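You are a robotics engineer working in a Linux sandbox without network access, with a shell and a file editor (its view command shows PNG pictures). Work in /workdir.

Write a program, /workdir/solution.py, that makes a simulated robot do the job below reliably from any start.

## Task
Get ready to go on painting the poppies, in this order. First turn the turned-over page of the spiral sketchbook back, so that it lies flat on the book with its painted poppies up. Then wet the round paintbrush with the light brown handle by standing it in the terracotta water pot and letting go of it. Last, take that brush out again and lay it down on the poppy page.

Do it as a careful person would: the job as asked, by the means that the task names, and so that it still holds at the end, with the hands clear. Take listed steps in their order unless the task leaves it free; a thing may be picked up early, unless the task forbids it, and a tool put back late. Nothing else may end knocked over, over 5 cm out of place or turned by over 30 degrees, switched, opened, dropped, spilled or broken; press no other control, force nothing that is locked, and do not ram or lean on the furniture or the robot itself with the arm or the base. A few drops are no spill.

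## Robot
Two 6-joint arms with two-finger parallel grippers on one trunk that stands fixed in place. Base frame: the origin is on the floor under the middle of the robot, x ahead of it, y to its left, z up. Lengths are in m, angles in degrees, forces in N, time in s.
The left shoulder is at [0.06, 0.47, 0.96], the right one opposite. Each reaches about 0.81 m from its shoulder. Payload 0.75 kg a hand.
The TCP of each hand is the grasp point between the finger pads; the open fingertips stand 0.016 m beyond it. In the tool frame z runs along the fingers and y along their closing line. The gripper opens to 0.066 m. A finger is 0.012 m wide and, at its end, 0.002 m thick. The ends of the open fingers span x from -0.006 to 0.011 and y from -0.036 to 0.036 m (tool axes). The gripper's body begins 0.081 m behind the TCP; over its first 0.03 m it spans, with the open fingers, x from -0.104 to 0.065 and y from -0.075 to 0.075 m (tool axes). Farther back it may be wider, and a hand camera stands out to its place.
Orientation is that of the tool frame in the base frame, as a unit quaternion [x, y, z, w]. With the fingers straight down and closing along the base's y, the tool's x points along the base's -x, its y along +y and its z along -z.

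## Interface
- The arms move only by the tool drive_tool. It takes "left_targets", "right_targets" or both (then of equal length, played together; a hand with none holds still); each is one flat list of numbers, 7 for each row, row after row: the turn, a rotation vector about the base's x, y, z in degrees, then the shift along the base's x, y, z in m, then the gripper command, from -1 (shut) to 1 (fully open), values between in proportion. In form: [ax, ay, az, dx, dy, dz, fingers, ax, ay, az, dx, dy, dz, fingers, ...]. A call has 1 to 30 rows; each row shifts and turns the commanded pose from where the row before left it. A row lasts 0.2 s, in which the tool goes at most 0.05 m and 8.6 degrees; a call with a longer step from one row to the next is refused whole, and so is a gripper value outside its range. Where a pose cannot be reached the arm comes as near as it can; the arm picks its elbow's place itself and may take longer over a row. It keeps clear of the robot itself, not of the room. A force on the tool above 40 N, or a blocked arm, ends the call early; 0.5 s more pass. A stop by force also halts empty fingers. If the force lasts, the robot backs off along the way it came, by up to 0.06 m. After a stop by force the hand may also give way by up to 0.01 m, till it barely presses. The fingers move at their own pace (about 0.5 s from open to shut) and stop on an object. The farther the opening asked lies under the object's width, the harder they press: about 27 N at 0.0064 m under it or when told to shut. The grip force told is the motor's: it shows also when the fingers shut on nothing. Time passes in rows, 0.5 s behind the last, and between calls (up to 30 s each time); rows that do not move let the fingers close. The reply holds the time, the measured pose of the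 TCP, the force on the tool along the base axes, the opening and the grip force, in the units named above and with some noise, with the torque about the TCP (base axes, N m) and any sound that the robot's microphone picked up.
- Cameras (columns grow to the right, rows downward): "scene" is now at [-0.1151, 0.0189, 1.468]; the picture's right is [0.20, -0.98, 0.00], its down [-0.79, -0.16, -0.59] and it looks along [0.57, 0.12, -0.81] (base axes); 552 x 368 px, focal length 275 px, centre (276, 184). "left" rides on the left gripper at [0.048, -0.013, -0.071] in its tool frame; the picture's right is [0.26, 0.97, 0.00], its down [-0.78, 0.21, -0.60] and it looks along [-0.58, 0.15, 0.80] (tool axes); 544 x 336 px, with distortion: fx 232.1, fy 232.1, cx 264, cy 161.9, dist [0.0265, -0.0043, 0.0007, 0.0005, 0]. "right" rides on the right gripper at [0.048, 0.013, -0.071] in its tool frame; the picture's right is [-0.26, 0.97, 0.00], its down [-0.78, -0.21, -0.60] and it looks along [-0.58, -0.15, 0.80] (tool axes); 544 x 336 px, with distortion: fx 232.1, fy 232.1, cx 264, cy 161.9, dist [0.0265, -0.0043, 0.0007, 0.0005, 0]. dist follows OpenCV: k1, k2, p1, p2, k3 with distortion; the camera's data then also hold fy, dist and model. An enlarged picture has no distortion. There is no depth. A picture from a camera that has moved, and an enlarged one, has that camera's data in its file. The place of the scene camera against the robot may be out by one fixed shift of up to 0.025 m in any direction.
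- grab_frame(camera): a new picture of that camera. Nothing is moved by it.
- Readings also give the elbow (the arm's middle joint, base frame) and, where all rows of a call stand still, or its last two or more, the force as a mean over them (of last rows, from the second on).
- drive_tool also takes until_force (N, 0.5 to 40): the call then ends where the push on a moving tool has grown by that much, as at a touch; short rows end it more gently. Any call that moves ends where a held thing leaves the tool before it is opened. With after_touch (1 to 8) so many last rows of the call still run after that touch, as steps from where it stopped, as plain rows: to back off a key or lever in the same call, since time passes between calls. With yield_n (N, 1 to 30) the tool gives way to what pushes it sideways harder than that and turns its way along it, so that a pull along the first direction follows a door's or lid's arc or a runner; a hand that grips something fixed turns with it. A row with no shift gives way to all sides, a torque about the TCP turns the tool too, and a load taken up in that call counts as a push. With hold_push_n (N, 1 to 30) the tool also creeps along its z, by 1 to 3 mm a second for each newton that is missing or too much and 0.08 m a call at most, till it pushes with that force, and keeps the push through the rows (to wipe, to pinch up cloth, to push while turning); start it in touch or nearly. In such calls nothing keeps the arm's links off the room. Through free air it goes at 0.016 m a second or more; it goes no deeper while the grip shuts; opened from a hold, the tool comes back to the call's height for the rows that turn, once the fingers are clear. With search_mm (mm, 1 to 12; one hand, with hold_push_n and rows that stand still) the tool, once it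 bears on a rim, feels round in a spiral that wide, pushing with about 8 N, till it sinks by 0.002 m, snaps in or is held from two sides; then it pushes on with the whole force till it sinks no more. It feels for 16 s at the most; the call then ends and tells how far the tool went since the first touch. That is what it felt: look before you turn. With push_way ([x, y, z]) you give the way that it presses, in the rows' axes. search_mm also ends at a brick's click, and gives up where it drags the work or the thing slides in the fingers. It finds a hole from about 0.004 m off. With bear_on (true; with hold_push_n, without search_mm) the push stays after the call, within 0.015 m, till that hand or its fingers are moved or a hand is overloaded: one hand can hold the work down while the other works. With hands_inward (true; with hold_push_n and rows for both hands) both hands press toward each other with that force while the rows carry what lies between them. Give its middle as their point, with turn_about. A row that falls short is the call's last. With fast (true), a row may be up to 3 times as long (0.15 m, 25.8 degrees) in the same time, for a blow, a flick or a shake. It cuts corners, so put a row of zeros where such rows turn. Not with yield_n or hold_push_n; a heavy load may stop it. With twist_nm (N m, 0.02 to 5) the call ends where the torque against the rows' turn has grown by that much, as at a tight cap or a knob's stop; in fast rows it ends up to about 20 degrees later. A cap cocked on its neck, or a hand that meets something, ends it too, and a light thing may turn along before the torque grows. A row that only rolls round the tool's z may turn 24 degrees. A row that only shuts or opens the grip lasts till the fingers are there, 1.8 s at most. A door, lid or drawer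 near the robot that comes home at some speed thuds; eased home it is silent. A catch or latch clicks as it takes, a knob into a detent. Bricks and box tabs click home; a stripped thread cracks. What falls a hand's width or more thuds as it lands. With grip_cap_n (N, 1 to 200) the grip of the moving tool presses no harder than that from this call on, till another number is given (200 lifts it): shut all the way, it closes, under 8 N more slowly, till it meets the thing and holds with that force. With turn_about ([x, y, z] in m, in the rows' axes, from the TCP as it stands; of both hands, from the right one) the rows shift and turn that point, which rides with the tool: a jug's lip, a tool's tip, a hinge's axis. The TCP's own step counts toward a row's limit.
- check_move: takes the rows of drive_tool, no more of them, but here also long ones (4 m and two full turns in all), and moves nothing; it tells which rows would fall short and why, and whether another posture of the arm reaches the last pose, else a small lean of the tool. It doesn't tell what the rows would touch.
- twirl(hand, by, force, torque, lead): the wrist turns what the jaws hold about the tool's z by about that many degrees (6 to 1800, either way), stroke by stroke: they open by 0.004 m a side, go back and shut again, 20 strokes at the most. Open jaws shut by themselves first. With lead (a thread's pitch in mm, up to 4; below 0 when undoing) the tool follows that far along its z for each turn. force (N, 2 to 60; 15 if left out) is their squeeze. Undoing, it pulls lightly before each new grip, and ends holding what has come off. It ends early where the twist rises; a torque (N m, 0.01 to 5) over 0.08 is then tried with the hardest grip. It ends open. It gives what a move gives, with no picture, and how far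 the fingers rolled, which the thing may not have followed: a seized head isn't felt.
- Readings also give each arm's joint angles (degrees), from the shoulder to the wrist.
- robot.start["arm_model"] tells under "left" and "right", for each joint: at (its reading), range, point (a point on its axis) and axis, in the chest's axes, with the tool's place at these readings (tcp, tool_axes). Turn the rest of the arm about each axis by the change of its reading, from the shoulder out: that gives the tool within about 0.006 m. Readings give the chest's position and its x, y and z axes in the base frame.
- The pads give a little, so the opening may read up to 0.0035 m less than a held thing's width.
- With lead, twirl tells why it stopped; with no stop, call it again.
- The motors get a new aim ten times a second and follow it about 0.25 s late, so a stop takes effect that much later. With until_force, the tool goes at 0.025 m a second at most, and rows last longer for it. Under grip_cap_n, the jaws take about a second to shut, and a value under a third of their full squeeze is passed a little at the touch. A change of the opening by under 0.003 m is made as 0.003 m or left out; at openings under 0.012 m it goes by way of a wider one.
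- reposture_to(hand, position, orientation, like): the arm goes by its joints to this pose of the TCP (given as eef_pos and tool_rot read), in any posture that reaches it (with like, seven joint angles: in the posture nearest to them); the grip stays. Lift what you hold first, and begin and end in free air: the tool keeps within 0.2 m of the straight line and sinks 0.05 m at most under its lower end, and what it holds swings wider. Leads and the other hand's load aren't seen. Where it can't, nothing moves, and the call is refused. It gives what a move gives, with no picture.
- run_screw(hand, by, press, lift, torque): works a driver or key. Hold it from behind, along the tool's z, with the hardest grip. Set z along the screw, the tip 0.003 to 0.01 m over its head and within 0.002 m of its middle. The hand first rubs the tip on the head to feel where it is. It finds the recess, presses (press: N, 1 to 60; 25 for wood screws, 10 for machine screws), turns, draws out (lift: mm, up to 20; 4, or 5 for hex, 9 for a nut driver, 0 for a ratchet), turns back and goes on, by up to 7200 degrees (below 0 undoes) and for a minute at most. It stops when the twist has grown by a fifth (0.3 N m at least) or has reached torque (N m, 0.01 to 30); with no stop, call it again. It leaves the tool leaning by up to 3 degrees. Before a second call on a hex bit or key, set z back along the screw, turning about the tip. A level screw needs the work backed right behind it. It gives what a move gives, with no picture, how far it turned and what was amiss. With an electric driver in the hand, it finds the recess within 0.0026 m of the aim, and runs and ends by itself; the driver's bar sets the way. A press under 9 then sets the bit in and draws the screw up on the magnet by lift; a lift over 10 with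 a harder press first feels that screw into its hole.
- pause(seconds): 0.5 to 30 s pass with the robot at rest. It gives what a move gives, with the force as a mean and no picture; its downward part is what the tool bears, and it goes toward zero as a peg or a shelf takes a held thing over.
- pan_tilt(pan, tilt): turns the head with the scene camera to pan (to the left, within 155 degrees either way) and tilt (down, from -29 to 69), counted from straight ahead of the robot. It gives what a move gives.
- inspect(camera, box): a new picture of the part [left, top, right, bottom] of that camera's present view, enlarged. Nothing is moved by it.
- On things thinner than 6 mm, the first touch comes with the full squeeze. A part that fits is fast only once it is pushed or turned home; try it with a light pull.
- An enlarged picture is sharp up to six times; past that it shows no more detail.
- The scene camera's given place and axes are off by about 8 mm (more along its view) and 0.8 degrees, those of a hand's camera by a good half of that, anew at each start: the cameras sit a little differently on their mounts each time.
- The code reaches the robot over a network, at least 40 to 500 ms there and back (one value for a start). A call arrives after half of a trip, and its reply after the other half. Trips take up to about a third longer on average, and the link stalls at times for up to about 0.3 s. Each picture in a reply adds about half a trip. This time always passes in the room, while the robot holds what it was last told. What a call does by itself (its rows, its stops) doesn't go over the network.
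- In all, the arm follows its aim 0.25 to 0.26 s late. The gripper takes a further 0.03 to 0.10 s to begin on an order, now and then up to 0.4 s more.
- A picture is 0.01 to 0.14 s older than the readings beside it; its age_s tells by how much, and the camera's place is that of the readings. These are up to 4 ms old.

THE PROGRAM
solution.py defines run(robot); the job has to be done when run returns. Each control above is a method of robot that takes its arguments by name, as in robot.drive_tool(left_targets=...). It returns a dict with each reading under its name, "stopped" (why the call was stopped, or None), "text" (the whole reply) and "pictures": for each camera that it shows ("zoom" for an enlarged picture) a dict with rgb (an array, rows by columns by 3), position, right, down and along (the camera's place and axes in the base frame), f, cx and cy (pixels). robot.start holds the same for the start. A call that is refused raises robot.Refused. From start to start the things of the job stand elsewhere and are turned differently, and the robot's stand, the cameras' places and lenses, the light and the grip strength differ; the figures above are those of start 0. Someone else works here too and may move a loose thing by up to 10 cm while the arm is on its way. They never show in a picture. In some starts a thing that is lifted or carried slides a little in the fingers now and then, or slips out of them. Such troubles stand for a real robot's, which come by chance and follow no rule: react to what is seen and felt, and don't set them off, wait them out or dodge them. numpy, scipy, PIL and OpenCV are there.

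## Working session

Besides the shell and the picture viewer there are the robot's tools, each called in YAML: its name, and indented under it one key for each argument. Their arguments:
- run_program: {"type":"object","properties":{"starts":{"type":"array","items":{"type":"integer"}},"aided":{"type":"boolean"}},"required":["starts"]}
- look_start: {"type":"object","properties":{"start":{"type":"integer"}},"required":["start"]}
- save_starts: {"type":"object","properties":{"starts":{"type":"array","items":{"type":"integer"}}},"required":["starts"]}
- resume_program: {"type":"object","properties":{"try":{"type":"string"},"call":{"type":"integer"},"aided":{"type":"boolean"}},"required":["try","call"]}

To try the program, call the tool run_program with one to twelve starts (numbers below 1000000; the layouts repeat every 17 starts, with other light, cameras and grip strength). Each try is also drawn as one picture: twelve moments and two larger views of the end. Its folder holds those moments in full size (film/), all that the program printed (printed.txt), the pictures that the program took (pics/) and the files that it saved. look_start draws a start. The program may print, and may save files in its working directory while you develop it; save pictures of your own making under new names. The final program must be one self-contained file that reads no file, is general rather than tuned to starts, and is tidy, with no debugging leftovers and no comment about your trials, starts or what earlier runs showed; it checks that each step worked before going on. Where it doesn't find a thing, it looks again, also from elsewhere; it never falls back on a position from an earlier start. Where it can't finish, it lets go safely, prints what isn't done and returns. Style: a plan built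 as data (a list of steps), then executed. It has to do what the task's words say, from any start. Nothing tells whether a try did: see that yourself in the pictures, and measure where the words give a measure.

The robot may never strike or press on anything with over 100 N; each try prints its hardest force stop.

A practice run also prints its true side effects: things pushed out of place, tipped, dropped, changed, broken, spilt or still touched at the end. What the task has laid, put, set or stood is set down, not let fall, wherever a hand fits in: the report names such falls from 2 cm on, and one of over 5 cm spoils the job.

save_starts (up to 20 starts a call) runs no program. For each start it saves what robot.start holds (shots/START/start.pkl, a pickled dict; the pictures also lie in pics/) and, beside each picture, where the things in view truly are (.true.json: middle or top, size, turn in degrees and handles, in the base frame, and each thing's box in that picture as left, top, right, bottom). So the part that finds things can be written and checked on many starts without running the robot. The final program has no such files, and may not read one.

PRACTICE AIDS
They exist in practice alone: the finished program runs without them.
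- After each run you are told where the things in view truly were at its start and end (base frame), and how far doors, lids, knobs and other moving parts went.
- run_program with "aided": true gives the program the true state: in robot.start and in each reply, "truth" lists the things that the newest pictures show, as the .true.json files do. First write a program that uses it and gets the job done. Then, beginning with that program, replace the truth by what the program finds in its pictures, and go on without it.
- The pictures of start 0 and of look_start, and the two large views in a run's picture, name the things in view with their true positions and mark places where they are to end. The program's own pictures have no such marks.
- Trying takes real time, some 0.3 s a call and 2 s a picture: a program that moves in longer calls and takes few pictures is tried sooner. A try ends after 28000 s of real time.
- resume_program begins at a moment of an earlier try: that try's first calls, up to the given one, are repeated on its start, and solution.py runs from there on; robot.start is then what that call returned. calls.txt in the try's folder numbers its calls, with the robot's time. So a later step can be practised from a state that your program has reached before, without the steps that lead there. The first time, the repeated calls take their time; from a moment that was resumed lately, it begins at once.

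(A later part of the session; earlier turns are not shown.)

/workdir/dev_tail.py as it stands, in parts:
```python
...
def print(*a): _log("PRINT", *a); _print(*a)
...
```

View /workdir/view/patch.png

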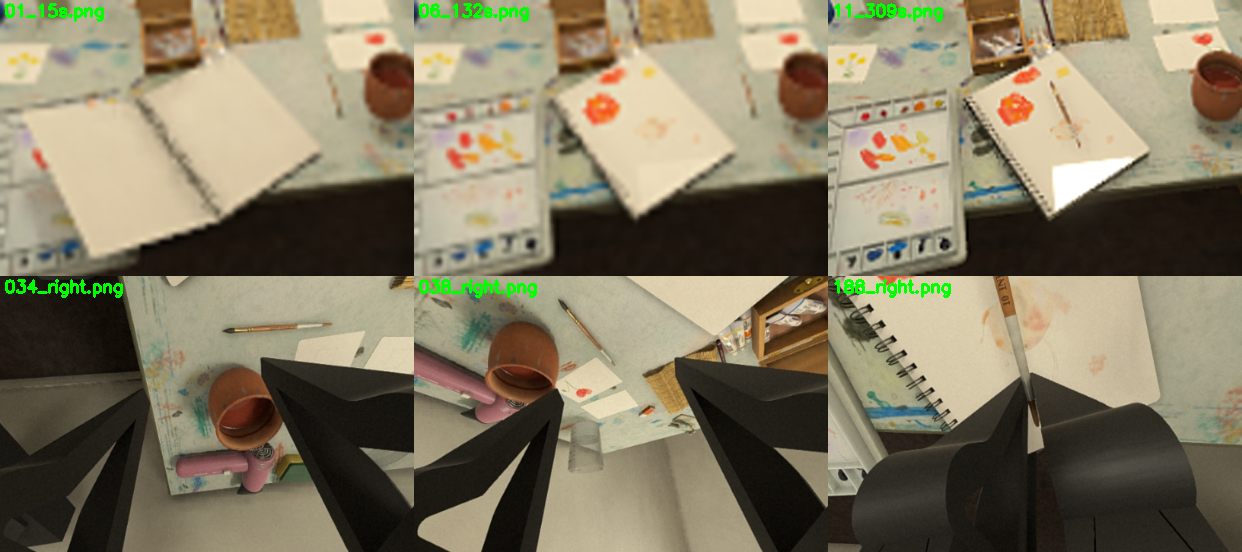

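run_program:
  starts: [520463,866210,279169,724741,59482,176445,127826,415911,524290,969249,276416,425916]
  aided: false

```text
start 520463: the program ran to its end; ended at 286 s after 175 calls; force stops 0; side effects: none; picture: runs/024_start520463/film.png
truly, at the start (base frame, m): poppy page middle [0.437, 0.155, 0.811], turned to 152.0 degrees (shut 0.0, open 160.0); round paintbrush middle [0.602, -0.24, 0.753], turned -90.0 degrees; terracotta water pot middle [0.527, -0.347, 0.795], turned 45.0 degrees; sketchbook middle [0.534, -0.022, 0.761], turned -61.0 degrees; palette lid middle [0.466, 0.262, 0.754], turned -84.0 degrees; cordless hair dryer middle [0.536, -0.539, 0.779], turned -90.0 degrees; paint palette middle [0.467, 0.267, 0.765], turned -84.0 degrees
truly, at the end (base frame, m): poppy page middle [0.539, -0.033, 0.765], turned to -0.0 degrees (shut 0.0, open 160.0); round paintbrush middle [0.55, -0.043, 0.77], turned 105.0 degrees; terracotta water pot middle [0.527, -0.347, 0.795], turned 45.0 degrees; sketchbook middle [0.534, -0.022, 0.761], turned -61.0 degrees; dryer switch middle [0.536, -0.498, 0.795], slid to -0.0 (shut 0.0, open 0.012)
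truly, parts that move: poppy page turns from 0 (shut) to 160 (open) degrees: 152 at the start, -0 to 152 on the way, -0 at the end; dryer switch slides from 0 (shut) to 12 (open) mm: -0 at the start, -0 to -0 on the way, -0 at the end; bamboo slats turns from 115 (shut) to 0 (open) degrees: 115.5 at the start, 115.5 to 115.5 on the way, 115.5 at the end; bamboo slats turns from 62 (shut) to 0 (open) degrees: 62.3 at the start, 62.3 to 62.3 on the way, 62.3 at the end; bamboo slats turns from 30 (shut) to 0 (open) degrees: 2.3 at the start, 2.3 to 2.3 on the way, 2.3 at the end; bamboo slats turns from 34 (shut) to 0 (open) degrees: 33.7 at the start, 33.7 to 33.7 on the way, 33.7 at the end; bamboo slats turns from 30 (shut) to 0 (open) degrees: -0 at the start, -0 to -0 on the way, -0 at the end; bamboo slats turns from 30 (shut) to 0 (open) degrees: -0 at the start, -0 to -0 on the way, -0 at the end
Done: the page is turned back, and the wetted brush lies on it.

start 866210: the program ran to its end; ended at 318 s after 179 calls; force stops 0; side effects: none; picture: runs/024_start866210/film.png
truly, at the start (base frame, m): poppy page middle [0.437, 0.155, 0.811], turned to 152.0 degrees (shut 0.0, open 160.0); round paintbrush middle [0.602, -0.24, 0.753], turned -90.0 degrees; terracotta water pot middle [0.564, -0.359, 0.795], turned 59.0 degrees; sketchbook middle [0.534, -0.022, 0.761], turned -61.0 degrees; palette lid middle [0.466, 0.262, 0.754], turned -84.0 degrees; paint palette middle [0.467, 0.267, 0.765], turned -84.0 degrees
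truly, at the end (base frame, m): poppy page middle [0.54, -0.032, 0.765], turned to -0.0 degrees (shut 0.0, open 160.0); round paintbrush middle [0.538, -0.028, 0.77], turned 90.0 degrees; terracotta water pot middle [0.564, -0.359, 0.795], turned 59.0 degrees; sketchbook middle [0.534, -0.021, 0.761], turned -61.0 degrees; dryer switch middle [0.536, -0.498, 0.795], slid to -0.0 (shut 0.0, open 0.012)
truly, parts that move: poppy page turns from 0 (shut) to 160 (open) degrees: 152 at the start, -0 to 152 on the way, -0 at the end; dryer switch slides from 0 (shut) to 12 (open) mm: -0 at the start, -0 to -0 on the way, -0 at the end; bamboo slats turns from 115 (shut) to 0 (open) degrees: 115.5 at the start, 115.5 to 115.5 on the way, 115.5 at the end; bamboo slats turns from 62 (shut) to 0 (open) degrees: 62.3 at the start, 62.3 to 62.3 on the way, 62.3 at the end; bamboo slats turns from 30 (shut) to 0 (open) degrees: 2.3 at the start, 2.3 to 2.3 on the way, 2.3 at the end; bamboo slats turns from 30 (shut) to 0 (open) degrees: 0 at the start, 0 to 0 on the way, 0 at the end; bamboo slats turns from 34 (shut) to 0 (open) degrees: 33.7 at the start, 33.7 to 33.7 on the way, 33.7 at the end; bamboo slats turns from 30 (shut) to 0 (open) degrees: -0 at the start, -0 to -0 on the way, -0 at the end
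Done: the page is turned back, and the wetted brush lies on it.

start 279169: the program ran to its end; ended at 256 s after 182 calls; force stops 0; side effects: none; picture: runs/024_start279169/film.png
truly, at the start (base frame, m): poppy page middle [0.437, 0.105, 0.811], turned to 152.0 degrees (shut 0.0, open 160.0); round paintbrush middle [0.602, -0.29, 0.753], turned -90.0 degrees; terracotta water pot middle [0.553, -0.42, 0.795], turned -137.0 degrees; sketchbook middle [0.534, -0.072, 0.761], turned -61.0 degrees; palette lid middle [0.466, 0.212, 0.754], turned -84.0 degrees; paint palette middle [0.467, 0.217, 0.765], turned -84.0 degrees; cordless hair dryer middle [0.536, -0.589, 0.779], turned -90.0 degrees
truly, at the end (base frame, m): poppy page middle [0.541, -0.082, 0.765], turned to -0.0 degrees (shut 0.0, open 160.0); round paintbrush middle [0.537, -0.079, 0.77], turned 89.0 degrees; terracotta water pot middle [0.553, -0.42, 0.795], turned -137.0 degrees; sketchbook middle [0.535, -0.071, 0.761], turned -61.0 degrees; dryer switch middle [0.536, -0.548, 0.795], slid to -0.0 (shut 0.0, open 0.012); pencil sketch middle [0.514, 0.491, 0.75], its own corners [[0.397, 0.63, 0.751], [0.422, 0.334, 0.75], [0.631, 0.352, 0.75], [0.606, 0.648, 0.75]], 100% lying open
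truly, parts that move: poppy page turns from 0 (shut) to 160 (open) degrees: 152 at the start, -0 to 152 on the way, -0 at the end; dryer switch slides from 0 (shut) to 12 (open) mm: -0 at the start, -0 to -0 on the way, -0 at the end; bamboo slats turns from 115 (shut) to 0 (open) degrees: 115.5 at the start, 115.5 to 115.5 on the way, 115.5 at the end; bamboo slats turns from 62 (shut) to 0 (open) degrees: 62.3 at the start, 62.3 to 62.3 on the way, 62.3 at the end; bamboo slats turns from 30 (shut) to 0 (open) degrees: 2.3 at the start, 2.3 to 2.3 on the way, 2.3 at the end; bamboo slats turns from 30 (shut) to 0 (open) degrees: 0 at the start, 0 to 0 on the way, 0 at the end; bamboo slats turns from 34 (shut) to 0 (open) degrees: 33.7 at the start, 33.7 to 33.7 on the way, 33.7 at the end; bamboo slats turns from 30 (shut) to 0 (open) degrees: -0 at the start, -0 to -0 on the way, -0 at the end
Done: the page is turned back, and the wetted brush lies on it.

start 724741: the program ran to its end; ended at 253 s after 178 calls; force stops 0; side effects: none; picture: runs/024_start724741/film.png
truly, at the start (base frame, m): poppy page middle [0.437, 0.105, 0.811], turned to 152.0 degrees (shut 0.0, open 160.0); round paintbrush middle [0.602, -0.29, 0.753], turned -90.0 degrees; terracotta water pot middle [0.446, -0.34, 0.795], turned -166.0 degrees; sketchbook middle [0.534, -0.072, 0.761], turned -61.0 degrees; palette lid middle [0.466, 0.212, 0.754], turned -84.0 degrees; paint palette middle [0.467, 0.217, 0.765], turned -84.0 degrees
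truly, at the end (base frame, m): poppy page middle [0.539, -0.086, 0.765], turned to -0.0 degrees (shut 0.0, open 160.0); round paintbrush middle [0.536, -0.083, 0.77], turned 90.0 degrees; terracotta water pot middle [0.446, -0.34, 0.795], turned -166.0 degrees; sketchbook middle [0.533, -0.075, 0.761], turned -61.0 degrees; dryer switch middle [0.536, -0.548, 0.795], slid to -0.0 (shut 0.0, open 0.012); pencil sketch middle [0.514, 0.491, 0.75], its own corners [[0.397, 0.63, 0.751], [0.422, 0.334, 0.75], [0.631, 0.352, 0.75], [0.606, 0.648, 0.75]], 100% lying open
truly, parts that move: poppy page turns from 0 (shut) to 160 (open) degrees: 152 at the start, -0 to 152 on the way, -0 at the end; dryer switch slides from 0 (shut) to 12 (open) mm: -0 at the start, -0 to -0 on the way, -0 at the end; bamboo slats turns from 115 (shut) to 0 (open) degrees: 115.5 at the start, 115.5 to 115.5 on the way, 115.5 at the end; bamboo slats turns from 62 (shut) to 0 (open) degrees: 62.3 at the start, 62.3 to 62.3 on the way, 62.3 at the end; bamboo slats turns from 30 (shut) to 0 (open) degrees: 2.3 at the start, 2.3 to 2.3 on the way, 2.3 at the end; bamboo slats turns from 30 (shut) to 0 (open) degrees: 0 at the start, 0 to 0 on the way, 0 at the end; bamboo slats turns from 34 (shut) to 0 (open) degrees: 33.7 at the start, 33.7 to 33.7 on the way, 33.7 at the end; bamboo slats turns from 30 (shut) to 0 (open) degrees: -0 at the start, -0 to -0 on the way, -0 at the end
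Done: the page is turned back, and the wetted brush lies on it.

start 59482: the program ran to its end; ended at 251 s after 179 calls; force stops 0; side effects: none; picture: runs/024_start59482/film.png
truly, at the start (base frame, m): poppy page middle [0.437, 0.105, 0.811], turned to 152.0 degrees (shut 0.0, open 160.0); round paintbrush middle [0.602, -0.29, 0.753], turned -90.0 degrees; terracotta water pot middle [0.549, -0.385, 0.795], turned -175.0 degrees; sketchbook middle [0.534, -0.072, 0.761], turned -61.0 degrees; palette lid middle [0.466, 0.212, 0.754], turned -84.0 degrees; paint palette middle [0.467, 0.217, 0.765], turned -84.0 degrees
truly, at the end (base frame, m): poppy page middle [0.54, -0.083, 0.765], turned to -0.0 degrees (shut 0.0, open 160.0); round paintbrush middle [0.538, -0.079, 0.77], turned 90.0 degrees; terracotta water pot middle [0.549, -0.385, 0.795], turned -175.0 degrees; sketchbook middle [0.534, -0.072, 0.761], turned -61.0 degrees; dryer switch middle [0.536, -0.548, 0.795], slid to -0.0 (shut 0.0, open 0.012); pencil sketch middle [0.514, 0.491, 0.75], its own corners [[0.397, 0.63, 0.751], [0.422, 0.334, 0.75], [0.631, 0.352, 0.75], [0.606, 0.648, 0.75]], 100% lying open
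truly, parts that move: poppy page turns from 0 (shut) to 160 (open) degrees: 152 at the start, -0 to 152 on the way, -0 at the end; dryer switch slides from 0 (shut) to 12 (open) mm: -0 at the start, -0 to -0 on the way, -0 at the end; bamboo slats turns from 115 (shut) to 0 (open) degrees: 115.5 at the start, 115.5 to 115.5 on the way, 115.5 at the end; bamboo slats turns from 62 (shut) to 0 (open) degrees: 62.3 at the start, 62.3 to 62.3 on the way, 62.3 at the end; bamboo slats turns from 30 (shut) to 0 (open) degrees: 2.3 at the start, 2.3 to 2.3 on the way, 2.3 at the end; bamboo slats turns from 30 (shut) to 0 (open) degrees: 0 at the start, 0 to 0 on the way, 0 at the end; bamboo slats turns from 34 (shut) to 0 (open) degrees: 33.7 at the start, 33.7 to 33.7 on the way, 33.7 at the end; bamboo slats turns from 30 (shut) to 0 (open) degrees: -0 at the start, -0 to -0 on the way, -0 at the end
Done: the page is turned back, and the wetted brush lies on it.

start 176445: the program ran to its end; ended at 308 s after 181 calls; force stops 0; side effects: none; picture: runs/024_start176445/film.png
truly, at the start (base frame, m): poppy page middle [0.487, 0.105, 0.811], turned to 152.0 degrees (shut 0.0, open 160.0); round paintbrush middle [0.652, -0.29, 0.753], turned -90.0 degrees; terracotta water pot middle [0.565, -0.383, 0.795], turned -70.0 degrees; sketchbook middle [0.584, -0.072, 0.761], turned -61.0 degrees; paint palette middle [0.517, 0.217, 0.765], turned -84.0 degrees; palette lid middle [0.516, 0.212, 0.754], turned -84.0 degrees; dryer switch middle [0.586, -0.548, 0.795], slid to -0.0 (shut 0.0, open 0.012)
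truly, at the end (base frame, m): poppy page middle [0.59, -0.082, 0.765], turned to -0.0 degrees (shut 0.0, open 160.0); round paintbrush middle [0.593, -0.098, 0.77], turned 106.0 degrees; terracotta water pot middle [0.565, -0.383, 0.795], turned -70.0 degrees; sketchbook middle [0.584, -0.072, 0.761], turned -61.0 degrees
truly, parts that move: poppy page turns from 0 (shut) to 160 (open) degrees: 152 at the start, -0 to 152 on the way, -0 at the end; dryer switch slides from 0 (shut) to 12 (open) mm: -0 at the start, -0 to -0 on the way, -0 at the end; bamboo slats turns from 115 (shut) to 0 (open) degrees: 115.5 at the start, 115.5 to 115.5 on the way, 115.5 at the end; bamboo slats turns from 62 (shut) to 0 (open) degrees: 62.3 at the start, 62.3 to 62.3 on the way, 62.3 at the end; bamboo slats turns from 30 (shut) to 0 (open) degrees: 2.3 at the start, 2.3 to 2.3 on the way, 2.3 at the end; bamboo slats turns from 30 (shut) to 0 (open) degrees: 0 at the start, 0 to 0 on the way, 0 at the end; bamboo slats turns from 34 (shut) to 0 (open) degrees: 33.7 at the start, 33.7 to 33.7 on the way, 33.7 at the end; bamboo slats turns from 30 (shut) to 0 (open) degrees: -0 at the start, -0 to -0 on the way, -0 at the end
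Done: the page is turned back, and the wetted brush lies on it.

start 127826: the program ran to its end; ended at 339 s after 178 calls; force stops 0; side effects: none; picture: runs/024_start127826/film.png
truly, at the start (base frame, m): poppy page middle [0.487, 0.155, 0.811], turned to 152.0 degrees (shut 0.0, open 160.0); round paintbrush middle [0.652, -0.24, 0.753], turned -90.0 degrees; terracotta water pot middle [0.513, -0.347, 0.795], turned 43.0 degrees; sketchbook middle [0.584, -0.022, 0.761], turned -61.0 degrees; palette lid middle [0.516, 0.262, 0.754], turned -84.0 degrees; paint palette middle [0.517, 0.267, 0.765], turned -84.0 degrees
truly, at the end (base frame, m): poppy page middle [0.589, -0.033, 0.765], turned to -0.0 degrees (shut 0.0, open 160.0); round paintbrush middle [0.589, -0.034, 0.77], turned 149.0 degrees; terracotta water pot middle [0.513, -0.347, 0.795], turned 43.0 degrees; sketchbook middle [0.583, -0.022, 0.761], turned -61.0 degrees
truly, parts that move: poppy page turns from 0 (shut) to 160 (open) degrees: 152 at the start, -0 to 152 on the way, -0 at the end; dryer switch slides from 0 (shut) to 12 (open) mm: -0 at the start, -0 to -0 on the way, -0 at the end; bamboo slats turns from 62 (shut) to 0 (open) degrees: 62.3 at the start, 62.3 to 62.3 on the way, 62.3 at the end; bamboo slats turns from 30 (shut) to 0 (open) degrees: 2.3 at the start, 2.3 to 2.3 on the way, 2.3 at the end; bamboo slats turns from 34 (shut) to 0 (open) degrees: 33.7 at the start, 33.7 to 33.7 on the way, 33.7 at the end; bamboo slats turns from 115 (shut) to 0 (open) degrees: 115.5 at the start, 115.5 to 115.5 on the way, 115.5 at the end; bamboo slats turns from 30 (shut) to 0 (open) degrees: -0 at the start, -0 to -0 on the way, -0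 at the end; bamboo slats turns from 30 (shut) to 0 (open) degrees: 0 at the start, 0 to 0 on the way, 0 at the end
Done: the page is turned back, and the wetted brush lies on it.

start 415911: the program ran to its end; ended at 301 s after 186 calls; force stops 0; side effects: none; picture: runs/024_start415911/film.png
truly, at the start (base frame, m): poppy page middle [0.487, 0.105, 0.811], turned to 152.0 degrees (shut 0.0, open 160.0); round paintbrush middle [0.652, -0.29, 0.753], turned -90.0 degrees; terracotta water pot middle [0.577, -0.43, 0.795], turned -95.0 degrees; sketchbook middle [0.584, -0.072, 0.761], turned -61.0 degrees; paint palette middle [0.517, 0.217, 0.765], turned -84.0 degrees; palette lid middle [0.516, 0.212, 0.754], turned -84.0 degrees
truly, at the end (base frame, m): poppy page middle [0.589, -0.086, 0.765], turned to -0.0 degrees (shut 0.0, open 160.0); round paintbrush middle [0.586, -0.081, 0.77], turned 90.0 degrees; terracotta water pot middle [0.577, -0.43, 0.795], turned -95.0 degrees; sketchbook middle [0.583, -0.075, 0.761], turned -61.0 degrees
truly, parts that move: poppy page turns from 0 (shut) to 160 (open) degrees: 152 at the start, -0 to 152 on the way, -0 at the end; dryer switch slides from 0 (shut) to 12 (open) mm: -0 at the start, -0 to -0 on the way, -0 at the end; bamboo slats turns from 115 (shut) to 0 (open) degrees: 115.5 at the start, 115.5 to 115.5 on the way, 115.5 at the end; bamboo slats turns from 62 (shut) to 0 (open) degrees: 62.3 at the start, 62.3 to 62.3 on the way, 62.3 at the end; bamboo slats turns from 30 (shut) to 0 (open) degrees: 2.3 at the start, 2.3 to 2.3 on the way, 2.3 at the end; bamboo slats turns from 34 (shut) to 0 (open) degrees: 33.7 at the start, 33.7 to 33.7 on the way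, 33.7 at the end; bamboo slats turns from 30 (shut) to 0 (open) degrees: -0 at the start, -0 to -0 on the way, -0 at the end; bamboo slats turns from 30 (shut) to 0 (open) degrees: 0 at the start, 0 to 0 on the way, 0 at the end
Done: the page is turned back, and the wetted brush lies on it.

start 524290: the program ran to its end; ended at 285 s after 180 calls; force stops 0; side effects: none; picture: runs/024_start524290/film.png
truly, at the start (base frame, m): poppy page middle [0.487, 0.155, 0.811], turned to 152.0 degrees (shut 0.0, open 160.0); round paintbrush middle [0.652, -0.24, 0.753], turned -90.0 degrees; terracotta water pot middle [0.614, -0.347, 0.795], turned -18.0 degrees; sketchbook middle [0.584, -0.022, 0.761], turned -61.0 degrees; palette lid middle [0.516, 0.262, 0.754], turned -84.0 degrees; paint palette middle [0.517, 0.267, 0.765], turned -84.0 degrees
truly, at the end (base frame, m): poppy page middle [0.589, -0.032, 0.765], turned to -0.0 degrees (shut 0.0, open 160.0); round paintbrush middle [0.587, -0.029, 0.77], turned 120.0 degrees; terracotta water pot middle [0.614, -0.347, 0.795], turned -18.0 degrees; sketchbook middle [0.584, -0.022, 0.761], turned -61.0 degrees
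truly, parts that move: poppy page turns from 0 (shut) to 160 (open) degrees: 152 at the start, -0 to 152 on the way, -0 at the end; dryer switch slides from 0 (shut) to 12 (open) mm: -0 at the start, -0 to -0 on the way, -0 at the end; bamboo slats turns from 115 (shut) to 0 (open) degrees: 115.5 at the start, 115.5 to 115.5 on the way, 115.5 at the end; bamboo slats turns from 62 (shut) to 0 (open) degrees: 62.3 at the start, 62.3 to 62.3 on the way, 62.3 at the end; bamboo slats turns from 30 (shut) to 0 (open) degrees: 2.3 at the start, 2.3 to 2.3 on the way, 2.3 at the end; bamboo slats turns from 30 (shut) to 0 (open) degrees: 0 at the start, 0 to 0 on the way, 0 at the end; bamboo slats turns from 34 (shut) to 0 (open) degrees: 33.7 at the start, 33.7 to 33.7 on the way, 33.7 at the end; bamboo slats turns from 30 (shut) to 0 (open) degrees: -0 at the start, -0 to -0 on the way, -0 at the end
Done: the page is turned back, and the wetted brush lies on it.

start 969249: the program ran to its end; ended at 324 s after 182 calls; force stops 0; side effects: none; picture: runs/024_start969249/film.png
truly, at the start (base frame, m): poppy page middle [0.437, 0.155, 0.811], turned to 152.0 degrees (shut 0.0, open 160.0); round paintbrush middle [0.602, -0.24, 0.753], turned -90.0 degrees; terracotta water pot middle [0.554, -0.353, 0.795], turned -37.0 degrees; sketchbook middle [0.534, -0.022, 0.761], turned -61.0 degrees; palette lid middle [0.466, 0.262, 0.754], turned -84.0 degrees; paint palette middle [0.467, 0.267, 0.765], turned -84.0 degrees
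truly, at the end (base frame, m): poppy page middle [0.539, -0.035, 0.765], turned to -0.0 degrees (shut 0.0, open 160.0); round paintbrush middle [0.537, -0.029, 0.77], turned 90.0 degrees; terracotta water pot middle [0.554, -0.353, 0.795], turned -37.0 degrees; sketchbook middle [0.533, -0.025, 0.761], turned -61.0 degrees; dryer switch middle [0.536, -0.498, 0.795], slid to -0.0 (shut 0.0, open 0.012)
truly, parts that move: poppy page turns from 0 (shut) to 160 (open) degrees: 152 at the start, -0 to 152 on the way, -0 at the end; dryer switch slides from 0 (shut) to 12 (open) mm: -0 at the start, -0 to -0 on the way, -0 at the end; bamboo slats turns from 62 (shut) to 0 (open) degrees: 62.3 at the start, 62.3 to 62.3 on the way, 62.3 at the end; bamboo slats turns from 30 (shut) to 0 (open) degrees: 2.3 at the start, 2.3 to 2.3 on the way, 2.3 at the end; bamboo slats turns from 30 (shut) to 0 (open) degrees: 0 at the start, 0 to 0 on the way, 0 at the end; bamboo slats turns from 34 (shut) to 0 (open) degrees: 33.7 at the start, 33.7 to 33.7 on the way, 33.7 at the end; bamboo slats turns from 30 (shut) to 0 (open) degrees: -0 at the start, -0 to -0 on the way, -0 at the end; bamboo slats turns from 115 (shut) to 0 (open) degrees: 115.5 at the start, 115.5 to 115.5 on the way, 115.5 at the end
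Done: the page is turned back, and the wetted brush lies on it.

start 276416: the program ran to its end; ended at 260 s after 181 calls; force stops 0; side effects: none; picture: runs/024_start276416/film.png
truly, at the start (base frame, m): poppy page middle [0.437, 0.155, 0.811], turned to 152.0 degrees (shut 0.0, open 160.0); round paintbrush middle [0.602, -0.24, 0.753], turned -90.0 degrees; terracotta water pot middle [0.547, -0.335, 0.795], turned -146.0 degrees; sketchbook middle [0.534, -0.022, 0.761], turned -61.0 degrees; palette lid middle [0.466, 0.262, 0.754], turned -84.0 degrees; paint palette middle [0.467, 0.267, 0.765], turned -84.0 degrees
truly, at the end (base frame, m): poppy page middle [0.539, -0.032, 0.765], turned to -0.0 degrees (shut 0.0, open 160.0); round paintbrush middle [0.534, -0.029, 0.77], turned 90.0 degrees; terracotta water pot middle [0.547, -0.335, 0.795], turned -146.0 degrees; sketchbook middle [0.534, -0.022, 0.761], turned -61.0 degrees; dryer switch middle [0.536, -0.498, 0.795], slid to -0.0 (shut 0.0, open 0.012)
truly, parts that move: poppy page turns from 0 (shut) to 160 (open) degrees: 152 at the start, -0 to 152 on the way, -0 at the end; dryer switch slides from 0 (shut) to 12 (open) mm: -0 at the start, -0 to -0 on the way, -0 at the end; bamboo slats turns from 115 (shut) to 0 (open) degrees: 115.5 at the start, 115.5 to 115.5 on the way, 115.5 at the end; bamboo slats turns from 62 (shut) to 0 (open) degrees: 62.3 at the start, 62.3 to 62.3 on the way, 62.3 at the end; bamboo slats turns from 30 (shut) to 0 (open) degrees: 2.3 at the start, 2.3 to 2.3 on the way, 2.3 at the end; bamboo slats turns from 34 (shut) to 0 (open) degrees: 33.7 at the start, 33.7 to 33.7 on the way, 33.7 at the end; bamboo slats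 turns from 30 (shut) to 0 (open) degrees: -0 at the start, -0 to -0 on the way, -0 at the end; bamboo slats turns from 30 (shut) to 0 (open) degrees: -0 at the start, -0 to -0 on the way, -0 at the end
Done: the page is turned back, and the wetted brush lies on it.

start 425916: the program ran to its end; ended at 309 s after 178 calls; force stops 0; side effects: none; picture: runs/024_start425916/film.png
truly, at the start (base frame, m): poppy page middle [0.437, 0.155, 0.811], turned to 152.0 degrees (shut 0.0, open 160.0); round paintbrush middle [0.602, -0.24, 0.753], turned -90.0 degrees; terracotta water pot middle [0.512, -0.333, 0.795], turned -44.0 degrees; sketchbook middle [0.534, -0.022, 0.761], turned -61.0 degrees; palette lid middle [0.466, 0.262, 0.754], turned -84.0 degrees; paint palette middle [0.467, 0.267, 0.765], turned -84.0 degrees; dryer switch middle [0.536, -0.498, 0.795], slid to -0.0 (shut 0.0, open 0.012)
truly, at the end (base frame, m): poppy page middle [0.54, -0.032, 0.765], turned to -0.0 degrees (shut 0.0, open 160.0); round paintbrush middle [0.536, -0.032, 0.77], turned 104.0 degrees; terracotta water pot middle [0.512, -0.333, 0.795], turned -44.0 degrees; sketchbook middle [0.534, -0.021, 0.761], turned -61.0 degrees; dryer switch middle [0.536, -0.498, 0.795], slid to -0.0 (shut 0.0, open 0.012)
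truly, parts that move: poppy page turns from 0 (shut) to 160 (open) degrees: 152 at the start, -0 to 152 on the way, -0 at the end; dryer switch slides from 0 (shut) to 12 (open) mm: -0 at the start, -0 to -0 on the way, -0 at the end; bamboo slats turns from 115 (shut) to 0 (open) degrees: 115.5 at the start, 115.5 to 115.5 on the way, 115.5 at the end; bamboo slats turns from 62 (shut) to 0 (open) degrees: 62.3 at the start, 62.3 to 62.3 on the way, 62.3 at the end; bamboo slats turns from 30 (shut) to 0 (open) degrees: 2.3 at the start, 2.3 to 2.3 on the way, 2.3 at the end; bamboo slats turns from 30 (shut) to 0 (open) degrees: 0 at the start, 0 to 0 on the way, 0 at the end; bamboo slats turns from 34 (shut) to 0 (open) degrees: 33.7 at the start, 33.7 to 33.7 on the way, 33.7 at the end; bamboo slats turns from 30 (shut) to 0 (open) degrees: -0 at the start, -0 to -0 on the way, -0 at the end
Done: the page is turned back, and the wetted brush lies on it.
```

```bash
cd /workdir; md5sum solution.py runs/023_start*/solution.py runs/024_start*/solution.py | cut -c1-32 | sort | uniq -c; cat runs/023_start*/printed.txt runs/024_start*/printed.txt | sort | uniq -c; grep -n -iE "DEV|debug|trial|open\(|pickle|truth" solution.py; python3 -c "
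import glob
print(sorted({int(d.split('start')[-1])%17 for d in glob.glob('runs/02[34]_start*')}))"; python3 check.py 024
```

```text
     25 104373acf672c1d20248ccdabe5fae9d
     24 Done: the page is turned back, and the wetted brush lies on it.
[0, 1, 2, 3, 4, 5, 6, 7, 8, 9, 10, 11, 12, 13, 14, 15, 16]
```

View /workdir/view/check.png

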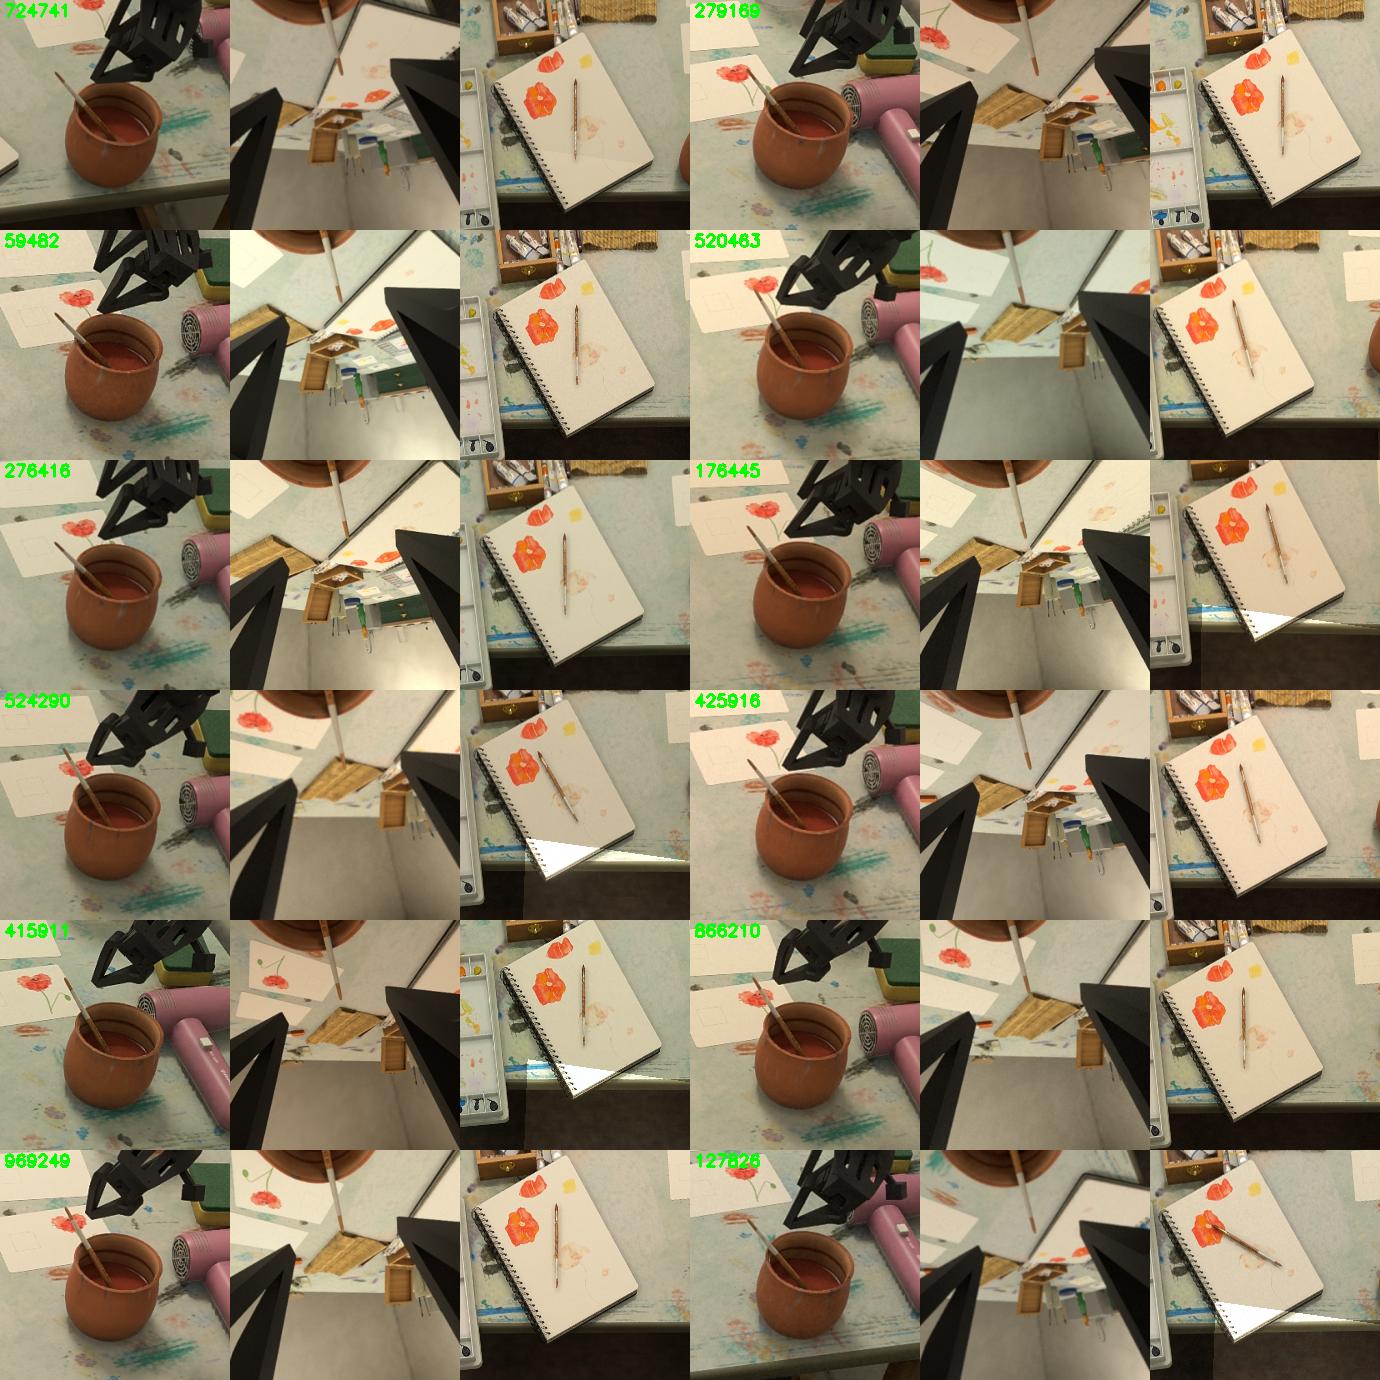

